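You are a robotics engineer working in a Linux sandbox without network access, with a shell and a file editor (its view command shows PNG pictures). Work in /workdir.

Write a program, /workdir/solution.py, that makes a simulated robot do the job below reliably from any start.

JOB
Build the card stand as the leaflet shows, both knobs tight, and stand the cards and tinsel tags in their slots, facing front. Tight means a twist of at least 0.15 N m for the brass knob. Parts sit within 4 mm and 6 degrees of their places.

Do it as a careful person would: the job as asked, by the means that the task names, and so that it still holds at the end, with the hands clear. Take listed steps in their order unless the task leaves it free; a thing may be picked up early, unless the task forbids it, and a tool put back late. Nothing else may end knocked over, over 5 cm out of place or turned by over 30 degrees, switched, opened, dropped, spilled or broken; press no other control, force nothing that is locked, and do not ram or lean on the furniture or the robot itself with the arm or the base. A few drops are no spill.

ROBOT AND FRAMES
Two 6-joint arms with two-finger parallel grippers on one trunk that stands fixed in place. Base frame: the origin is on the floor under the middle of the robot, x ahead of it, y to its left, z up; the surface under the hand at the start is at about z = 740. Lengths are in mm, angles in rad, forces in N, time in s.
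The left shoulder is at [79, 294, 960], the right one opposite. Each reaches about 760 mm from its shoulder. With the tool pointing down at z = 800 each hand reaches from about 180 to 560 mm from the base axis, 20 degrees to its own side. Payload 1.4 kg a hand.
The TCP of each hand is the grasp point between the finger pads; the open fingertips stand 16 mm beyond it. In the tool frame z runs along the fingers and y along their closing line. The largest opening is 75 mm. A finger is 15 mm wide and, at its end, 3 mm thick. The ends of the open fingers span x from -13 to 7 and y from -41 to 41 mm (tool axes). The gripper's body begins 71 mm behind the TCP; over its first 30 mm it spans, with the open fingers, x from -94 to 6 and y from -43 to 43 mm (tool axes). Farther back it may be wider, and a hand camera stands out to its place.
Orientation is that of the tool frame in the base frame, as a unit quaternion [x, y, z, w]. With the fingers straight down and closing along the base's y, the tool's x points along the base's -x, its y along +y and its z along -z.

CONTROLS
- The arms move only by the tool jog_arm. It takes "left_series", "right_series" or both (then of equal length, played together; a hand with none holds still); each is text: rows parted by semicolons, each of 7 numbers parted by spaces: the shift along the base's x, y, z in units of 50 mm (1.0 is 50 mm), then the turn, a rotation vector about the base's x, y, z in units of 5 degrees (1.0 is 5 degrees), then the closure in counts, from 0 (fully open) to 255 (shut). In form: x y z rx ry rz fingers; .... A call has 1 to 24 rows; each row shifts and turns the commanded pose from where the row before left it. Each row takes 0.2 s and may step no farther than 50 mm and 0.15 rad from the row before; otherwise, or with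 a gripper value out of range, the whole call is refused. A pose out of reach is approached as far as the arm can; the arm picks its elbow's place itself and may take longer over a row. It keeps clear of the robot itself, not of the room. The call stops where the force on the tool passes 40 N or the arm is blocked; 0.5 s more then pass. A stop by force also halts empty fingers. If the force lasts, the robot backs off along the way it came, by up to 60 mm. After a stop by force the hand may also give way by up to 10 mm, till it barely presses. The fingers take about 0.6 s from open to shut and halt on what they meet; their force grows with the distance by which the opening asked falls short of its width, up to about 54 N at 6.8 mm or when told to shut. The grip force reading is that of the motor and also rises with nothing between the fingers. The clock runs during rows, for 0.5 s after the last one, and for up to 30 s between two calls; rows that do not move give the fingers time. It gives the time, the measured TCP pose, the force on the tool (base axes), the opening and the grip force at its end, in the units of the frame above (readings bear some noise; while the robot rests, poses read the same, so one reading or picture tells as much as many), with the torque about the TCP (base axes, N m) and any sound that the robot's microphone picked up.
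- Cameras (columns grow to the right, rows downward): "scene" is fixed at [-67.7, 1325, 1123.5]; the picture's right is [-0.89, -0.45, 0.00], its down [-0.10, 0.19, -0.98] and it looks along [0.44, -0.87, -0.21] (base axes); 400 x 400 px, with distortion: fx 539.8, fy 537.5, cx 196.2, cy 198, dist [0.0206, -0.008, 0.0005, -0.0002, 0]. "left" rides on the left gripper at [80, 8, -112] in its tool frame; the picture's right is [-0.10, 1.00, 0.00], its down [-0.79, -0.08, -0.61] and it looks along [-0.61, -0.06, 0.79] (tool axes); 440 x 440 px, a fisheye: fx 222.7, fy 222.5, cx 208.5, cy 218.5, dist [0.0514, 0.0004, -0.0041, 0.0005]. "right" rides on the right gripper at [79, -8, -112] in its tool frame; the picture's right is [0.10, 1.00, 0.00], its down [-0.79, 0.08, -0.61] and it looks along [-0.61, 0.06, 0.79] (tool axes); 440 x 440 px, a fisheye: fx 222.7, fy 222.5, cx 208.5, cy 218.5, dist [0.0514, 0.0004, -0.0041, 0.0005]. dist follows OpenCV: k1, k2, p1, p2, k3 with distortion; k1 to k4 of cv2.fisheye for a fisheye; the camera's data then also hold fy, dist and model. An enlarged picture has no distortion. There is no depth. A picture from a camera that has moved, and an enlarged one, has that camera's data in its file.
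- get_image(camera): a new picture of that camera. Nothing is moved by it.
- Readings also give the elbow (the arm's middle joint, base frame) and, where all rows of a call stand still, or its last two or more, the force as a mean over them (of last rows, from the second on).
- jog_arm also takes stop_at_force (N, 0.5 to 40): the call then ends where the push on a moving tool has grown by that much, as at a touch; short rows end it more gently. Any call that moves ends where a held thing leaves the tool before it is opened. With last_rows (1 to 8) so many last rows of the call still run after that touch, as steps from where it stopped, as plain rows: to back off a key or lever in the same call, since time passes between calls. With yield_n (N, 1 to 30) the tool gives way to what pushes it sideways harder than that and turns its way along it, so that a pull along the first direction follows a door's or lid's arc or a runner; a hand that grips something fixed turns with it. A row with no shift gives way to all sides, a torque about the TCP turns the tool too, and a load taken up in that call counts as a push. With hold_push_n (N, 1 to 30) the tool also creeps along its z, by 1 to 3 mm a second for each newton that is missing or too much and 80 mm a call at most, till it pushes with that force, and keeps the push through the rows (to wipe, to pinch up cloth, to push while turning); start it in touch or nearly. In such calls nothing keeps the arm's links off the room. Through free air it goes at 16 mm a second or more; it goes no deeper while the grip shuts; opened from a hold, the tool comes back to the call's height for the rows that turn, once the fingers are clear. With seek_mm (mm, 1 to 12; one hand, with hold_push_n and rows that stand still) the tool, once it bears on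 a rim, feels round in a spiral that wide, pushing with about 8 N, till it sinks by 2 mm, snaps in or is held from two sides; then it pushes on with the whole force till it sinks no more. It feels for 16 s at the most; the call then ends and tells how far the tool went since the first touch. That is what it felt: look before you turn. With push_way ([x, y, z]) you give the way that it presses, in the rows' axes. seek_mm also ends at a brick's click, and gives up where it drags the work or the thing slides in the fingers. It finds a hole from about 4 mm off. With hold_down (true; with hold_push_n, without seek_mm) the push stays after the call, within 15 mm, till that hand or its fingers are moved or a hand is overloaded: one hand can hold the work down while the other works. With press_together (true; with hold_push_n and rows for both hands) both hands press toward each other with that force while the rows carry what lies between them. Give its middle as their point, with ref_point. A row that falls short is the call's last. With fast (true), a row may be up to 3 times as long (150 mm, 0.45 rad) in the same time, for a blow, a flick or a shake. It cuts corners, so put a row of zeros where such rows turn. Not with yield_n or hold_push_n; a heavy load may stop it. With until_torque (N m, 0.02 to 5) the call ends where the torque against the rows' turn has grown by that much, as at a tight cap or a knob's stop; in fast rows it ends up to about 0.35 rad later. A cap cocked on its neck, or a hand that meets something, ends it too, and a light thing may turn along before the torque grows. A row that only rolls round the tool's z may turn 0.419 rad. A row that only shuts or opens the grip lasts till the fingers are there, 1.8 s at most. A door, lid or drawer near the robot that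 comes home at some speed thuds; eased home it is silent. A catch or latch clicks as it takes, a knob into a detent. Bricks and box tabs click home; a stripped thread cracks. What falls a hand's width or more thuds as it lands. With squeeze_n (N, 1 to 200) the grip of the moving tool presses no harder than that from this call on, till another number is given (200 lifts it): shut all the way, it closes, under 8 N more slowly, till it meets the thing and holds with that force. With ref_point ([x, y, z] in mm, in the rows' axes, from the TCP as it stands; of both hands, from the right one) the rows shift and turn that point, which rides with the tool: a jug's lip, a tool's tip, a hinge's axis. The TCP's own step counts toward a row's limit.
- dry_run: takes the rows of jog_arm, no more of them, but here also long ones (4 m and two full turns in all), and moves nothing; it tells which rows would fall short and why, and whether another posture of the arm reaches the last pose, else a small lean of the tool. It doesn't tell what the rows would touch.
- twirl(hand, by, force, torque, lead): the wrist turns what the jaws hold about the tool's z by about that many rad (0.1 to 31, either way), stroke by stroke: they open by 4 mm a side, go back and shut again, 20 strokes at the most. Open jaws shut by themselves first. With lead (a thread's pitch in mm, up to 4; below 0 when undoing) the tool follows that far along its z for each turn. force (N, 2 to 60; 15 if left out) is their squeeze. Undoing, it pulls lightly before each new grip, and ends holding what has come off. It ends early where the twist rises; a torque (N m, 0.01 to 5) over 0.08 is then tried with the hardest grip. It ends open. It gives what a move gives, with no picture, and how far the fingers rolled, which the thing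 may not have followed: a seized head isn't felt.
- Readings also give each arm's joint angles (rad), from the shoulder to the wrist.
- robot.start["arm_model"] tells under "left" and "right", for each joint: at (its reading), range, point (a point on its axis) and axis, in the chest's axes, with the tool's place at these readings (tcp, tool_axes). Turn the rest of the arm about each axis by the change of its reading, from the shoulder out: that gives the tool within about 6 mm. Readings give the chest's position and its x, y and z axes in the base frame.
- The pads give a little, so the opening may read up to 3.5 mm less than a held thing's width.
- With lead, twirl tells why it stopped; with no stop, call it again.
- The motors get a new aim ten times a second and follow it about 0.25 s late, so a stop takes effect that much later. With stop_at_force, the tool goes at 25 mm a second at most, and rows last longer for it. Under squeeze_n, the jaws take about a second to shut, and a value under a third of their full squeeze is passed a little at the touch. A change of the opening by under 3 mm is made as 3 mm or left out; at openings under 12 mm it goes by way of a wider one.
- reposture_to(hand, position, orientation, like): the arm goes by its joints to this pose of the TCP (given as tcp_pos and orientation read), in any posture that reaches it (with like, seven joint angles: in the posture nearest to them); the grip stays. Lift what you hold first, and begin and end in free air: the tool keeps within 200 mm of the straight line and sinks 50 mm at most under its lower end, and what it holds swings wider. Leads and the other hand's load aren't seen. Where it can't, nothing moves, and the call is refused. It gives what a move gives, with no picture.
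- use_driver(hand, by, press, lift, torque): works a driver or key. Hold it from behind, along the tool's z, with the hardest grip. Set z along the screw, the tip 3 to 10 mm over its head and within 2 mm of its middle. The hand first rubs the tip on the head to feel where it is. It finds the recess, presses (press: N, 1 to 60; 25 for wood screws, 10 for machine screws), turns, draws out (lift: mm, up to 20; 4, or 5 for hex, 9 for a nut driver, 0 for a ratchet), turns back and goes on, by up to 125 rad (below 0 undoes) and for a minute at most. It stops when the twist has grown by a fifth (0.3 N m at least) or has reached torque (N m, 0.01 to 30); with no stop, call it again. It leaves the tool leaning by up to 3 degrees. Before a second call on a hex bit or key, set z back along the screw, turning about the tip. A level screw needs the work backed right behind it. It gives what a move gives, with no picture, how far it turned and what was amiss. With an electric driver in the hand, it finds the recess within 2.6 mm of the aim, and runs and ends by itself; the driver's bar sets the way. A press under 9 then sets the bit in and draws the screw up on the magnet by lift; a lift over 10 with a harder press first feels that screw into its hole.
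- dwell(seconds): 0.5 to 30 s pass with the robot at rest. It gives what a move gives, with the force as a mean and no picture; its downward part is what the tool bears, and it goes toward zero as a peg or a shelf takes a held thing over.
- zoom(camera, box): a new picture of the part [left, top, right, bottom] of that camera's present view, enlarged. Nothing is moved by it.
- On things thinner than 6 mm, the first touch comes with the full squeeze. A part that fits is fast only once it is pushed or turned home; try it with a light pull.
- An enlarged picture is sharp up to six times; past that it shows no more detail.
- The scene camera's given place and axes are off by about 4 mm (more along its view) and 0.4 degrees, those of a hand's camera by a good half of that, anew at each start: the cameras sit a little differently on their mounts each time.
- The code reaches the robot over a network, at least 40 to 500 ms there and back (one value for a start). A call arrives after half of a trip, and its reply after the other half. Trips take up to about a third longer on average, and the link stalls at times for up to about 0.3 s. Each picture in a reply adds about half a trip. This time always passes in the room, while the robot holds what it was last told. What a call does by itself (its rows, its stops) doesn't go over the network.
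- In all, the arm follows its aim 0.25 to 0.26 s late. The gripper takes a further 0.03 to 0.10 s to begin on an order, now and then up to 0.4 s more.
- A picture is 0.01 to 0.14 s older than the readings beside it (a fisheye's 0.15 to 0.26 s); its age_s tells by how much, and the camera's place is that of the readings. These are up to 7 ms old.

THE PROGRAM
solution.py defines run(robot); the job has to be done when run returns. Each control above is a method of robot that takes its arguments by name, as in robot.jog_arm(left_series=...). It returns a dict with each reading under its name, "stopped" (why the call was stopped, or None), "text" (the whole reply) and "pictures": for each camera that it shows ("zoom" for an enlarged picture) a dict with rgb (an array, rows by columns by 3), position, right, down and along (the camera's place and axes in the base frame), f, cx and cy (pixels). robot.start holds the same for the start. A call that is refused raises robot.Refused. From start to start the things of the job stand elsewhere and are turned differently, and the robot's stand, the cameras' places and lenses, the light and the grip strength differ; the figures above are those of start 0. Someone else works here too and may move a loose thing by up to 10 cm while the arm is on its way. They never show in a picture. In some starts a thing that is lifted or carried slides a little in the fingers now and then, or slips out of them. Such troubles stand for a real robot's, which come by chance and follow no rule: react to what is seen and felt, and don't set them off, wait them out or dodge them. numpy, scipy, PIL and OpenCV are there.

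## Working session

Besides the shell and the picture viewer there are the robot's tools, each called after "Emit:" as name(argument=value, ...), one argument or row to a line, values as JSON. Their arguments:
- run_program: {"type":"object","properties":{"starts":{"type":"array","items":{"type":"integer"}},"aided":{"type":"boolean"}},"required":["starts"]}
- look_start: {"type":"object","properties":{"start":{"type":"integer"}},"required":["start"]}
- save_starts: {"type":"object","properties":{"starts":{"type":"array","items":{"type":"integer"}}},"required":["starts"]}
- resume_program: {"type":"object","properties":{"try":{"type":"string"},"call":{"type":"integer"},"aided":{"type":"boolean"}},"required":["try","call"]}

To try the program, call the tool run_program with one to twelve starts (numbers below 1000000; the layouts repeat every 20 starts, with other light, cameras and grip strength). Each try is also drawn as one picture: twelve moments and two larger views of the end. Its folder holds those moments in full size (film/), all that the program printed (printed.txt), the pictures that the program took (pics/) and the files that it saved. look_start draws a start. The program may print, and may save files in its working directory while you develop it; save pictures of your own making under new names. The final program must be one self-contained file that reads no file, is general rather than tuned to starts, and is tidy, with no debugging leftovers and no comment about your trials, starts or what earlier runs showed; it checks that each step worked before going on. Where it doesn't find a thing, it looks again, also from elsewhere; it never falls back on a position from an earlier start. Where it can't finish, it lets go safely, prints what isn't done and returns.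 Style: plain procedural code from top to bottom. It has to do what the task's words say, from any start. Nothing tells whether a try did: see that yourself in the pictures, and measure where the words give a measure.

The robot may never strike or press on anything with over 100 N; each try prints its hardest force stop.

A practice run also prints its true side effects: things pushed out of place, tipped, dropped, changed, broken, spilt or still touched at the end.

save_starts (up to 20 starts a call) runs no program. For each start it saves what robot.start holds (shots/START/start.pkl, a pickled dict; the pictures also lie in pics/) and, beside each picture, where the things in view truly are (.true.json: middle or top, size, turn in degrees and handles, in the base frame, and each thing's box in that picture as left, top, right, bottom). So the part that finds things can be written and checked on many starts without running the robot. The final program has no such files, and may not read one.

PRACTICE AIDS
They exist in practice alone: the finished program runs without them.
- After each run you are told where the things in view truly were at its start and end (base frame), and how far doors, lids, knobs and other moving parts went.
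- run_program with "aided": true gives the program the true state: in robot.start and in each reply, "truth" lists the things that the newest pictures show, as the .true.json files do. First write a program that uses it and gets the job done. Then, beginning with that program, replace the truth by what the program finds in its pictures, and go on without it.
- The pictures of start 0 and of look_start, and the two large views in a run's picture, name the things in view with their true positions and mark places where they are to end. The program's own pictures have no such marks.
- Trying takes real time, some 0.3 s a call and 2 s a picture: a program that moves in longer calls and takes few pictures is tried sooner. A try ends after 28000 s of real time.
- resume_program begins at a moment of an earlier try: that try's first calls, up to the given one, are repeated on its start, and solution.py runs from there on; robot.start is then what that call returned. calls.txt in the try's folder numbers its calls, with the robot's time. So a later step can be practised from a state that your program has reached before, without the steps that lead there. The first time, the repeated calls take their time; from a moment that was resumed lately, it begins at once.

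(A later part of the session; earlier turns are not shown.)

View /workdir/pics/a.png

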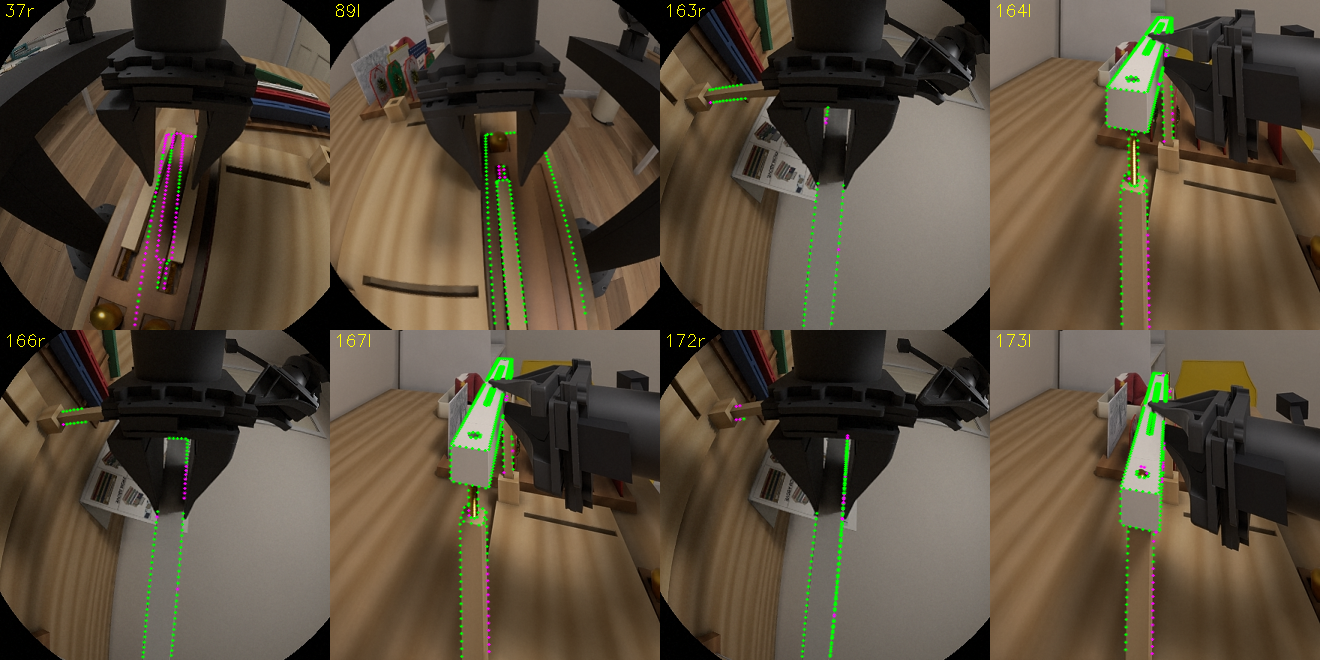

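```bash
cd /workdir && wc dev/p*.py
```

```text
  154   715  5012 dev/p1_math.py
  306  2342 17194 dev/p2_vision.py
   99   794  5511 dev/p3_models.py
  178   970  7566 dev/p4_world.py
  263  1641 12208 dev/p5_motion.py
  255  1815 13964 dev/p6_look.py
  261  1818 13639 dev/p7_grips.py
  386  2306 17648 dev/p8_job.py
    8    10   117 dev/p9_run.py
 1910 12411 92859 total
```

```bash
cd /workdir/dev && cat p8_job.py
```

```text
# ---------------------------------------------------------------- taking hold and letting go

def look(camera, names, points):
    """Measures these things in one picture. Gives their fits."""
    pic = take_picture(camera, points)
    return [measure(camera, pic, name) for name in names]


def pinch(hand, goal, back, width, within=2):
    """Brings the open hand, which stands off from a pose, to that pose and shuts it on something so wide.
    Gives how far from the pose it was."""
    settle(hand, goal @ back, PAD, goal[:3, 2], (6,) * 3, 2)
    settle(hand, goal, PAD, goal[:3, 2], (within,) * 3, 3, straight(hand, goal, goal @ back))
    off = pose_step(inv(goal) @ pose_of(hand))
    if np.linalg.norm(off[:3]) > 6:
        raise Trouble("the %s hand does not get to its grip" % hand)
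    set_opening(hand, 0)
    if not width - 4.5 < now.reply[hand + "_width"] < width + 4:
        raise Trouble("the %s hand did not shut on what it should" % hand)
    return off


def release(hand, opening, back):
    """Takes the strain off the arm, opens the fingers and draws the hand back."""
    send({hand: aims_along(hand, [joints_now(hand)])[-1:]})
    set_opening(hand, opening)
    follow(hand, straight(hand, pose_of(hand) @ back), 0.4)


def close_on(hand, name, grip, askew=0):
    arm, opening = now.arms[hand], now.arms[hand].opening
    try:
        off = pinch(hand, pose_of(name) @ turn_z(askew) @ grip.pose, grip.back, grip.width)
    except Trouble:
        release(hand, opening, grip.back)
        raise
    held = grip.pose @ step_pose(off * (1, 0, 1, 0, 1, 0))
    turn = adjoint(held @ PAD)
    doubt = np.diag(np.linalg.solve(turn, np.linalg.solve(turn, relation(name, hand)[2]).T)) * (2, 0, 2, 0, 2, 0)
    put(name, hand, inv(held), turn @ (spread((1.5, 0.4, 1.5), (0.7, 1.5, 0.7)) + np.diag(doubt)) @ turn.T)
    arm.held, arm.width = name, grip.width


def pick_up(name, places):
    thing = now.things[name]
    if thing.parent is None:
        refind(name)
    pick = choose_pick(name, places)
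    hand = pick.hand
    relabel(name, pick.twin)
    now.arms[hand].opening = pick.opening
    travel(hand, joints_for(hand, pick.tool @ pick.grip.back)[0])
    pic = take_picture(hand, corners_of(name), 30)
    if thing.parent:
        measure(hand, pic, thing.parent, whole=True)
    if not measure(hand, pic, name).good:
        raise Trouble("the %s is not where it was" % name)
    close_on(hand, name, pick.grip, pick.askew)
    follow(hand, straight(hand, shift(0, 0, 35) @ pose_of(hand)), 0.35)
    return hand


def let_go(hand, parent):
    arm, back = now.arms[hand], present_grip(hand).back
    attach(arm.held, parent)
    arm.held = None
    release(hand, arm.width + 12, back)


def hand_over(hand, grip, meeting):
    taker, name = other(hand), now.arms[hand].held
    travel(hand, meeting)
    now.arms[taker].opening = grip.width + 20
    travel(taker, joints_for(taker, pose_of(name) @ grip.pose @ grip.back)[0], alone=True)
    fits = [look(camera, [name], corners_of(name))[0] for camera in (hand, taker)]
    if not any(fit.good for fit in fits):
        raise Trouble("the %s is not seen in the hand" % name)
    back = present_grip(hand).back
    close_on(taker, name, grip)
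    now.arms[hand].held = None
    set_opening(hand, now.arms[hand].width + 16)
    follow(hand, straight(hand, pose_of(hand) @ back), 0.4)
    return taker


# ---------------------------------------------------------------- sliding the base and the rack within reach

def slide(name, grips, width, slack, goals):
    """Takes a thing that stands on the table in these grips ({hand: the tool's pose in it}) and slides it to each goal."""
    back = shift(0, 0, -40)
    for hand, grip in grips.items():
        now.arms[hand].opening = width + slack
        travel(hand, joints_for(hand, pose_of(name) @ grip @ back)[0])
        if not measure(hand, take_picture(hand), name, whole=True).good:
            raise Trouble("the %s is not where it was" % name)
    start = pose_of(name)
    try:
        for hand, grip in grips.items():
            pinch(hand, start @ grip, back, width, slack / 5)
        for goal in goals:
            step, push = pose_step(inv(start) @ goal), 3.5 * unit((goal - start)[:3, 3])
            poses = [start @ step_pose(step * part) for part in np.linspace(0, 1, 3 + int(np.linalg.norm(step[:3]) / 6))[1:]]
            lags = {hand: np.zeros(3) for hand in grips}
            for _ in range(4):
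                aims = {hand: [] for hand in grips}
                for (hand, grip), T in product(grips.items(), poses):
                    q = joints_for(hand, T @ grip)[0]
                    aims[hand].append(aim_at(hand, q, give(hand, q, (T @ grip @ PAD)[:3, 3], lags[hand], push)))
                if send(aims):
                    raise Trouble("the %s does not slide" % name)
                short = {hand: ((goal @ grip - pose_of(hand)) @ PAD)[:3, 3] * (1, 1, 0) for hand, grip in grips.items()}
                say("     short", short, now.reply[hand + "_width"])
                if max(map(np.linalg.norm, short.values())) < 5:
                    break
                lags, poses = {hand: lags[hand] + np.clip(short[hand], -20, 20) for hand in grips}, [goal] * 3
            start = goal
    finally:
        for hand in grips:
            release(hand, width + slack, back)
        put(name, None, start, spread((8, 8, 2), (0.3, 0.3, 2)))
    refind(name)


def draw_base():
    """Slides the base toward the robot by its two sockets, so that the hands reach the top bar. The post tray
    in front of it is moved along only where that is needed, and by 3 cm at the most."""
    base = pose_of("base")
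    touch = apply(pose_of("post tray"), [(41, -162, 0), (41, 106, 0)])[:, 0] + 85
    x = max(455, min(touch.max() + 12, 480), touch.mean() - 18)
    if x > base[0, 3] - 12:
        return
    grips = {hand: shift(65, 148 * SIDE[hand], 44) @ tool_pose((0, 0, 0), 0, 45) @ inv(PAD) for hand in HANDS}
    stops = [x - 12, x] if x < touch.max() + 8 else [x]
    slide("base", grips, 32, 26, [shift(stop, base[1, 3], base[2, 3]) for stop in stops])
    if len(stops) > 1:
        refind("post tray")


def slide_rack(goal):
    """Slides the rack by the wall in front of its first slot."""
    if np.linalg.norm((goal - pose_of("rack"))[:2, 3]) > 20:
        slide("rack", {"right": shift(-20, 38, 17) @ tool_pose((0, 0, 0), -90) @ inv(PAD)}, 30, 6, [goal])


# ---------------------------------------------------------------- setting a part into its seat

def glide(hand, step, pivot, poses, sweep, push=(0, 0, 0), twist=0.0, period=6):
    """Leads a pose that rides on the held part through these poses over its seat, pushing (N), while the wrist
    sweeps it to and fro in turning directions (mm across and along) and twists it (N mm)."""
    seat, tool, path, extras = seat_of(step) @ step.aside, inv(now.things[step.name].pose @ pivot), [], []
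    for k, pose in enumerate(poses):
        phase, fade = 2 * np.pi * (k + 1) / period, min(1, (len(poses) - 1 - k) / 3)
        way = np.array([np.sin(phase), np.sin(0.75 * phase), 0]) * (*sweep, 0) * fade
        path.append(joints_for(hand, seat @ pose @ tool)[0])
        extras.append(give(hand, path[-1], (seat @ pose)[:3, 3], seat[:3, :3] @ way, seat[:3, :3] @ push * min(1, (k + 1) / 4),
                           twist * np.sin(0.6 * phase) * fade))
    creep(hand, path, extras)
    say("     glide ", pretty(pose_step(inv(seat_of(step)) @ pose_of(step.name) @ pivot)), np.array(end_heights(step)), now.reply[hand + "_contact_force"])


def ramp(start, end, count):
    """Poses from one (y, z, tilt) to another."""
    return [shift(0, y, z) @ turn_x(tilt) for y, z, tilt in np.linspace(start, end, count + 1)[1:]]


def lower(hand, step, top, bottom, rows, sweep, **options):
    """Lowers the upright part between two heights over its seat. Gives the height of its higher end."""
    glide(hand, step, np.eye(4), ramp((0, top, 0), (0, bottom, 0), rows), sweep, **options)
    return end_heights(step).max()


def end_heights(step):
    """How high the two ends of a part's foot stand over its seat."""
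    half = min(MODELS[now.things[step.name].kind]["high"][1], 148 if step.name == "bar" else 118)
    return apply(inv(seat_of(step)) @ pose_of(step.name), [(0, -half, 0), (0, half, 0)])[:, 2]


def is_seated(step, height=2.8):
    off = off_seat(step)
    say("   seated?", step.name, pretty(off), end_heights(step))
    return np.all(np.abs(off[:2]) < 3.5) and np.abs(end_heights(step)).max() < height and np.linalg.norm(off[3:5]) < 6 * DEG


def hover(hand, step, pivot, pose, recheck, within):
    """Brings a pose that rides on the held part to rest at a pose over its seat, by the cameras if recheck is given."""
    def goal():
        point = now.things[step.name].pose @ pivot
        return seat_of(step) @ step.aside @ pose @ inv(point), point

    if recheck:
        settle(hand, *goal(), -UP, (4, 4, 3), 2)
        recheck()
    if np.any(np.abs(miss(hand, *goal())[:3]) > within) or np.linalg.norm(miss(hand, *goal())[3:]) > 0.6 * DEG:
        settle(hand, *goal(), -UP, within, 3)


def slot_in(hand, step, recheck):
    """Dips one corner of a flat part into its slot, slides it to the slot's end, and rights the part."""
    half, rim = MODELS[now.things[step.name].kind]["high"][1], step.depth
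    end = np.sign(apply(inv(seat_of(step)), arm_chain(hand, joints_now(hand))[1][4])[1])
    corner, tilt, inset, wall = shift(0, end * half, 0), -end * min(4.5, np.degrees(5 / half)), end * (half - 4), end * (half + 1.5)
    hover(hand, step, corner, shift(0, inset, rim + 4) @ turn_x(tilt), recheck, (1.2, 2, 1.5))
    glide(hand, step, corner, ramp((inset, rim + 3, tilt), (inset, rim - 7.5, tilt), 23), (5, 1))
    if end_heights(step).min() > rim - 2.5:
        return False
    for push, deep in ((0.7, rim - 8.5), (1.5, rim - 9.5)):
        poses = ramp((inset, deep + 1, tilt), (wall, deep, tilt), 6) + ramp((wall, deep, tilt), (wall, deep, 0), 12)
        glide(hand, step, corner, poses, (2.5, 1), (0, end * push, 0), period=4)
        if end_heights(step).max() < rim - 2.5:
            lower(hand, step, deep, -1.5, 8, (2.5, 2), period=4)
            return True
        if end * off_seat(step)[1] > 5:
            break
    return False


def lay_in(hand, step, recheck):
    """Lowers a rail into the notches of the sides, feeling to and fro for them."""
    rim = step.depth
    hover(hand, step, np.eye(4), shift(0, 0, rim + 4), recheck, (1, 0.9, 2.5))
    glide(hand, step, np.eye(4), ramp((0, rim + 3, 0), (0, 10, 0), 6) + ramp((0, 10, 0), (0, 1, 0), 18), (4.5, 1), twist=90)
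    return end_heights(step).max() < 7.5 and lower(hand, step, 1, -3, 12, (2.5, 5), period=4) < 3.5


def drop_in(hand, step, recheck):
    """Lowers a post into its socket, feeling round for it."""
    rim = step.depth
    hover(hand, step, np.eye(4), shift(0, 0, rim + 3), recheck, (0.8, 0.8, 2))
    if lower(hand, step, rim + 2, rim - 6, 8, (0, 0)) > rim - 3 and lower(hand, step, rim - 6, rim - 8, 24, (12, 12)) > rim - 4:
        return False
    return lower(hand, step, rim - 7, -1, 18, (2, 2), period=4) < 9


def thread_on(hand, step, recheck):
    """Lowers the bar over both studs, feeling round for them."""
    rim = step.depth
    hover(hand, step, np.eye(4), shift(0, 0, rim + 3), recheck, (0.8, 0.8, 2))
    if lower(hand, step, rim + 2, rim - 6, 8, (0, 0)) > rim - 3 and lower(hand, step, rim - 6, rim - 8, 24, (13, 13), twist=200) > rim - 4:
        return False
    return lower(hand, step, rim - 7, -2, 18, (1.5, 1.5), period=4) < 7


def come_over(hand, step):
    """Brings the held part over its seat and the other hand's camera to a view of both.
    Gives the tool's pose there, and a function that measures them with both cameras."""
    name, watcher = step.name, other(hand)
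    thing, supports = now.things[name], [n for n, _ in step.supports]
    above = seat_of(step) @ shift(0, 0, step.depth + 22) @ inv(thing.pose)
    travel(hand, joints_for(hand, above)[0])
    low, high = MODELS[thing.kind]["low"], MODELS[thing.kind]["high"]
    points = apply(seat_of(step), list(product((-15, 15), (low[1] - 12, high[1] + 12), (-10, step.depth + 25 + min(high[2], 100)))))
    landmarks = ["bar"] + supports if thing.kind == "knob" else supports
    go_and_view(watcher, [name] + landmarks, points)

    def recheck():
        fits = np.array([[fit.good for fit in look(camera, landmarks + [name], points)] for camera in (hand, watcher)])
        if not fits[:, -1].any():
            raise Trouble("the %s is not seen" % name)
        if not fits[:, :-1].any():
            raise Trouble("the place for the %s is not seen" % name)

    recheck()
    return above, recheck


def spiral(k):
    """The k-th of some small shifts that spread evenly round the origin."""
    return turn_z(137.5 * k) @ shift(0.55 * np.sqrt(k), 0, 0) @ turn_z(-137.5 * k)


def insert(hand, step):
    name, kind = step.name, now.things[step.name].kind
    above, recheck = come_over(hand, step)
    way_in = lay_in if kind.endswith("rail") else {"post": drop_in, "bar": thread_on}.get(kind, slot_in)
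    for attempt in range(7):
        step.aside = spiral(attempt)
        down = way_in(hand, step, recheck if attempt % 2 == 0 else None)
        loosen(name, play_of(name) / 4)
        if down:
            recheck()
            if is_seated(step, max(3.5, step.depth / 3)):
                break
        follow(hand, straight(hand, above), 0.3)
    else:
        raise Trouble("the %s does not go in" % name)
    let_go(hand, step.supports[0][0] if len(step.supports) == 1 else "base")
    loosen(name, play_of(name))
    inspect(step, other(hand))


def inspect(step, hand):
    """Makes sure by this hand's camera, or else from other places, that a part sits in its seat, and takes that in."""
    name = step.name
    points, names = corners_of(name), [n for n, _ in step.supports] + [name]
    for attempt in range(3):
        if attempt:
            go_and_view(hand, names, points, False)
        if look(hand, names, points)[-1].good and is_seated(step):
            play = spread((0.8, 0.8, 0.3), (0.2 if len(step.supports) > 1 else 1.5, 3, 2))
            return correct(relation(name, now.things[name].parent)[1], -off_seat(step), np.linalg.inv(play))
        loosen(name, play_of(name))
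    raise Trouble("the %s does not sit right" % name)


# ---------------------------------------------------------------- screwing a knob on
# The top bar is too high for a hand that points straight down, so the slanted hand circles round the stud.

def round_stud(step, grip, angle, height):
    """The tool's pose in a grip on a knob that is turned so far and stands so high over its seat."""
    return seat_of(step) @ shift(0, 0, height) @ turn_z(angle) @ grip


def stroke_range(hand, step, grip):
    """The angles between which the hand can circle."""
    room, ends = fixtures([step.name]), []
    for way in (5, -5):
        angle = 0
        while abs(angle) < 90:
            q, margin = joints_for(hand, round_stud(step, grip, angle + way, 0))
            if min(margin, joints_for(hand, round_stud(step, grip, angle + way, step.depth))[1]) < 0.1 or clearance(hand, q, 44, room) < 1:
                break
            angle += way
        ends.append(angle)
    return ends


def circle(hand, step, grip, start, end, height, **options):
    """Takes the hand round the stud. Gives the twist that its last joint then bears (N m)."""
    angles = np.interp(np.linspace(0, 1, 3 + int(abs(end - start) / 7))[1:], (0, 0.1, 0.85, 1), (0, 0.06, 0.92, 1)) * (end - start) + start
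    path = [joints_for(hand, round_stud(step, grip, angle, height))[0] for angle in angles]
    creep(hand, path, np.zeros(len(path)))
    return (arm_joints(hand, now.arms[hand].aim)[0] - read_joints(hand))[5] * STIFFNESS[5] / 1000


def screw_on(hand, step):
    pass


# ---------------------------------------------------------------- one step of the leaflet

def do_step(step):
    name = step.name
    if holder_of(name) == "base" and is_seated(step):
        return
    places = places_for(step, grips_of(now.things[name].kind))
    hand = now.things[name].parent if now.things[name].parent in HANDS else pick_up(name, places)
    for _ in range(4):
        place, grip, meeting = choose_handover(hand, step, places)
        if place:
            break
        hand = hand_over(hand, grip, meeting)
    else:
        raise Trouble("no way to place the " + name)
    relabel(name, inv(place.twin))
    (screw_on if now.things[name].kind == "knob" else insert)(hand, step)


def take_stock(name):
    """After a trouble, finds out whether a part is still in the hand, and else where it is."""
    thing = now.things[name]
    hand = thing.parent
    if hand in HANDS:
        loosen(name, play_of(name))
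        if now.reply[hand + "_width"] > now.arms[hand].width - 4.5 and look(hand, [name], corners_of(name))[0].good:
            return refind("base")
        attach(name, None)
        now.arms[hand].held = None
        middle = corners_of(name).mean(0)
        put(name, None, shift(middle[0], middle[1], TABLE_Z) @ ways_to_lie(thing.kind)[0], spread(30, 20))
    refind(name)


def try_to(action, name, *arguments):
    """Tells whether an action on a thing worked within a few attempts."""
    for attempt in range(4):
        try:
            if attempt:
                take_stock(name)
            action(*arguments)
            return True
        except (Trouble, now.robot.Refused) as trouble:
            print("%s: %s" % (name, trouble))
            say("TROUBLE", name, trouble)
    return False
```

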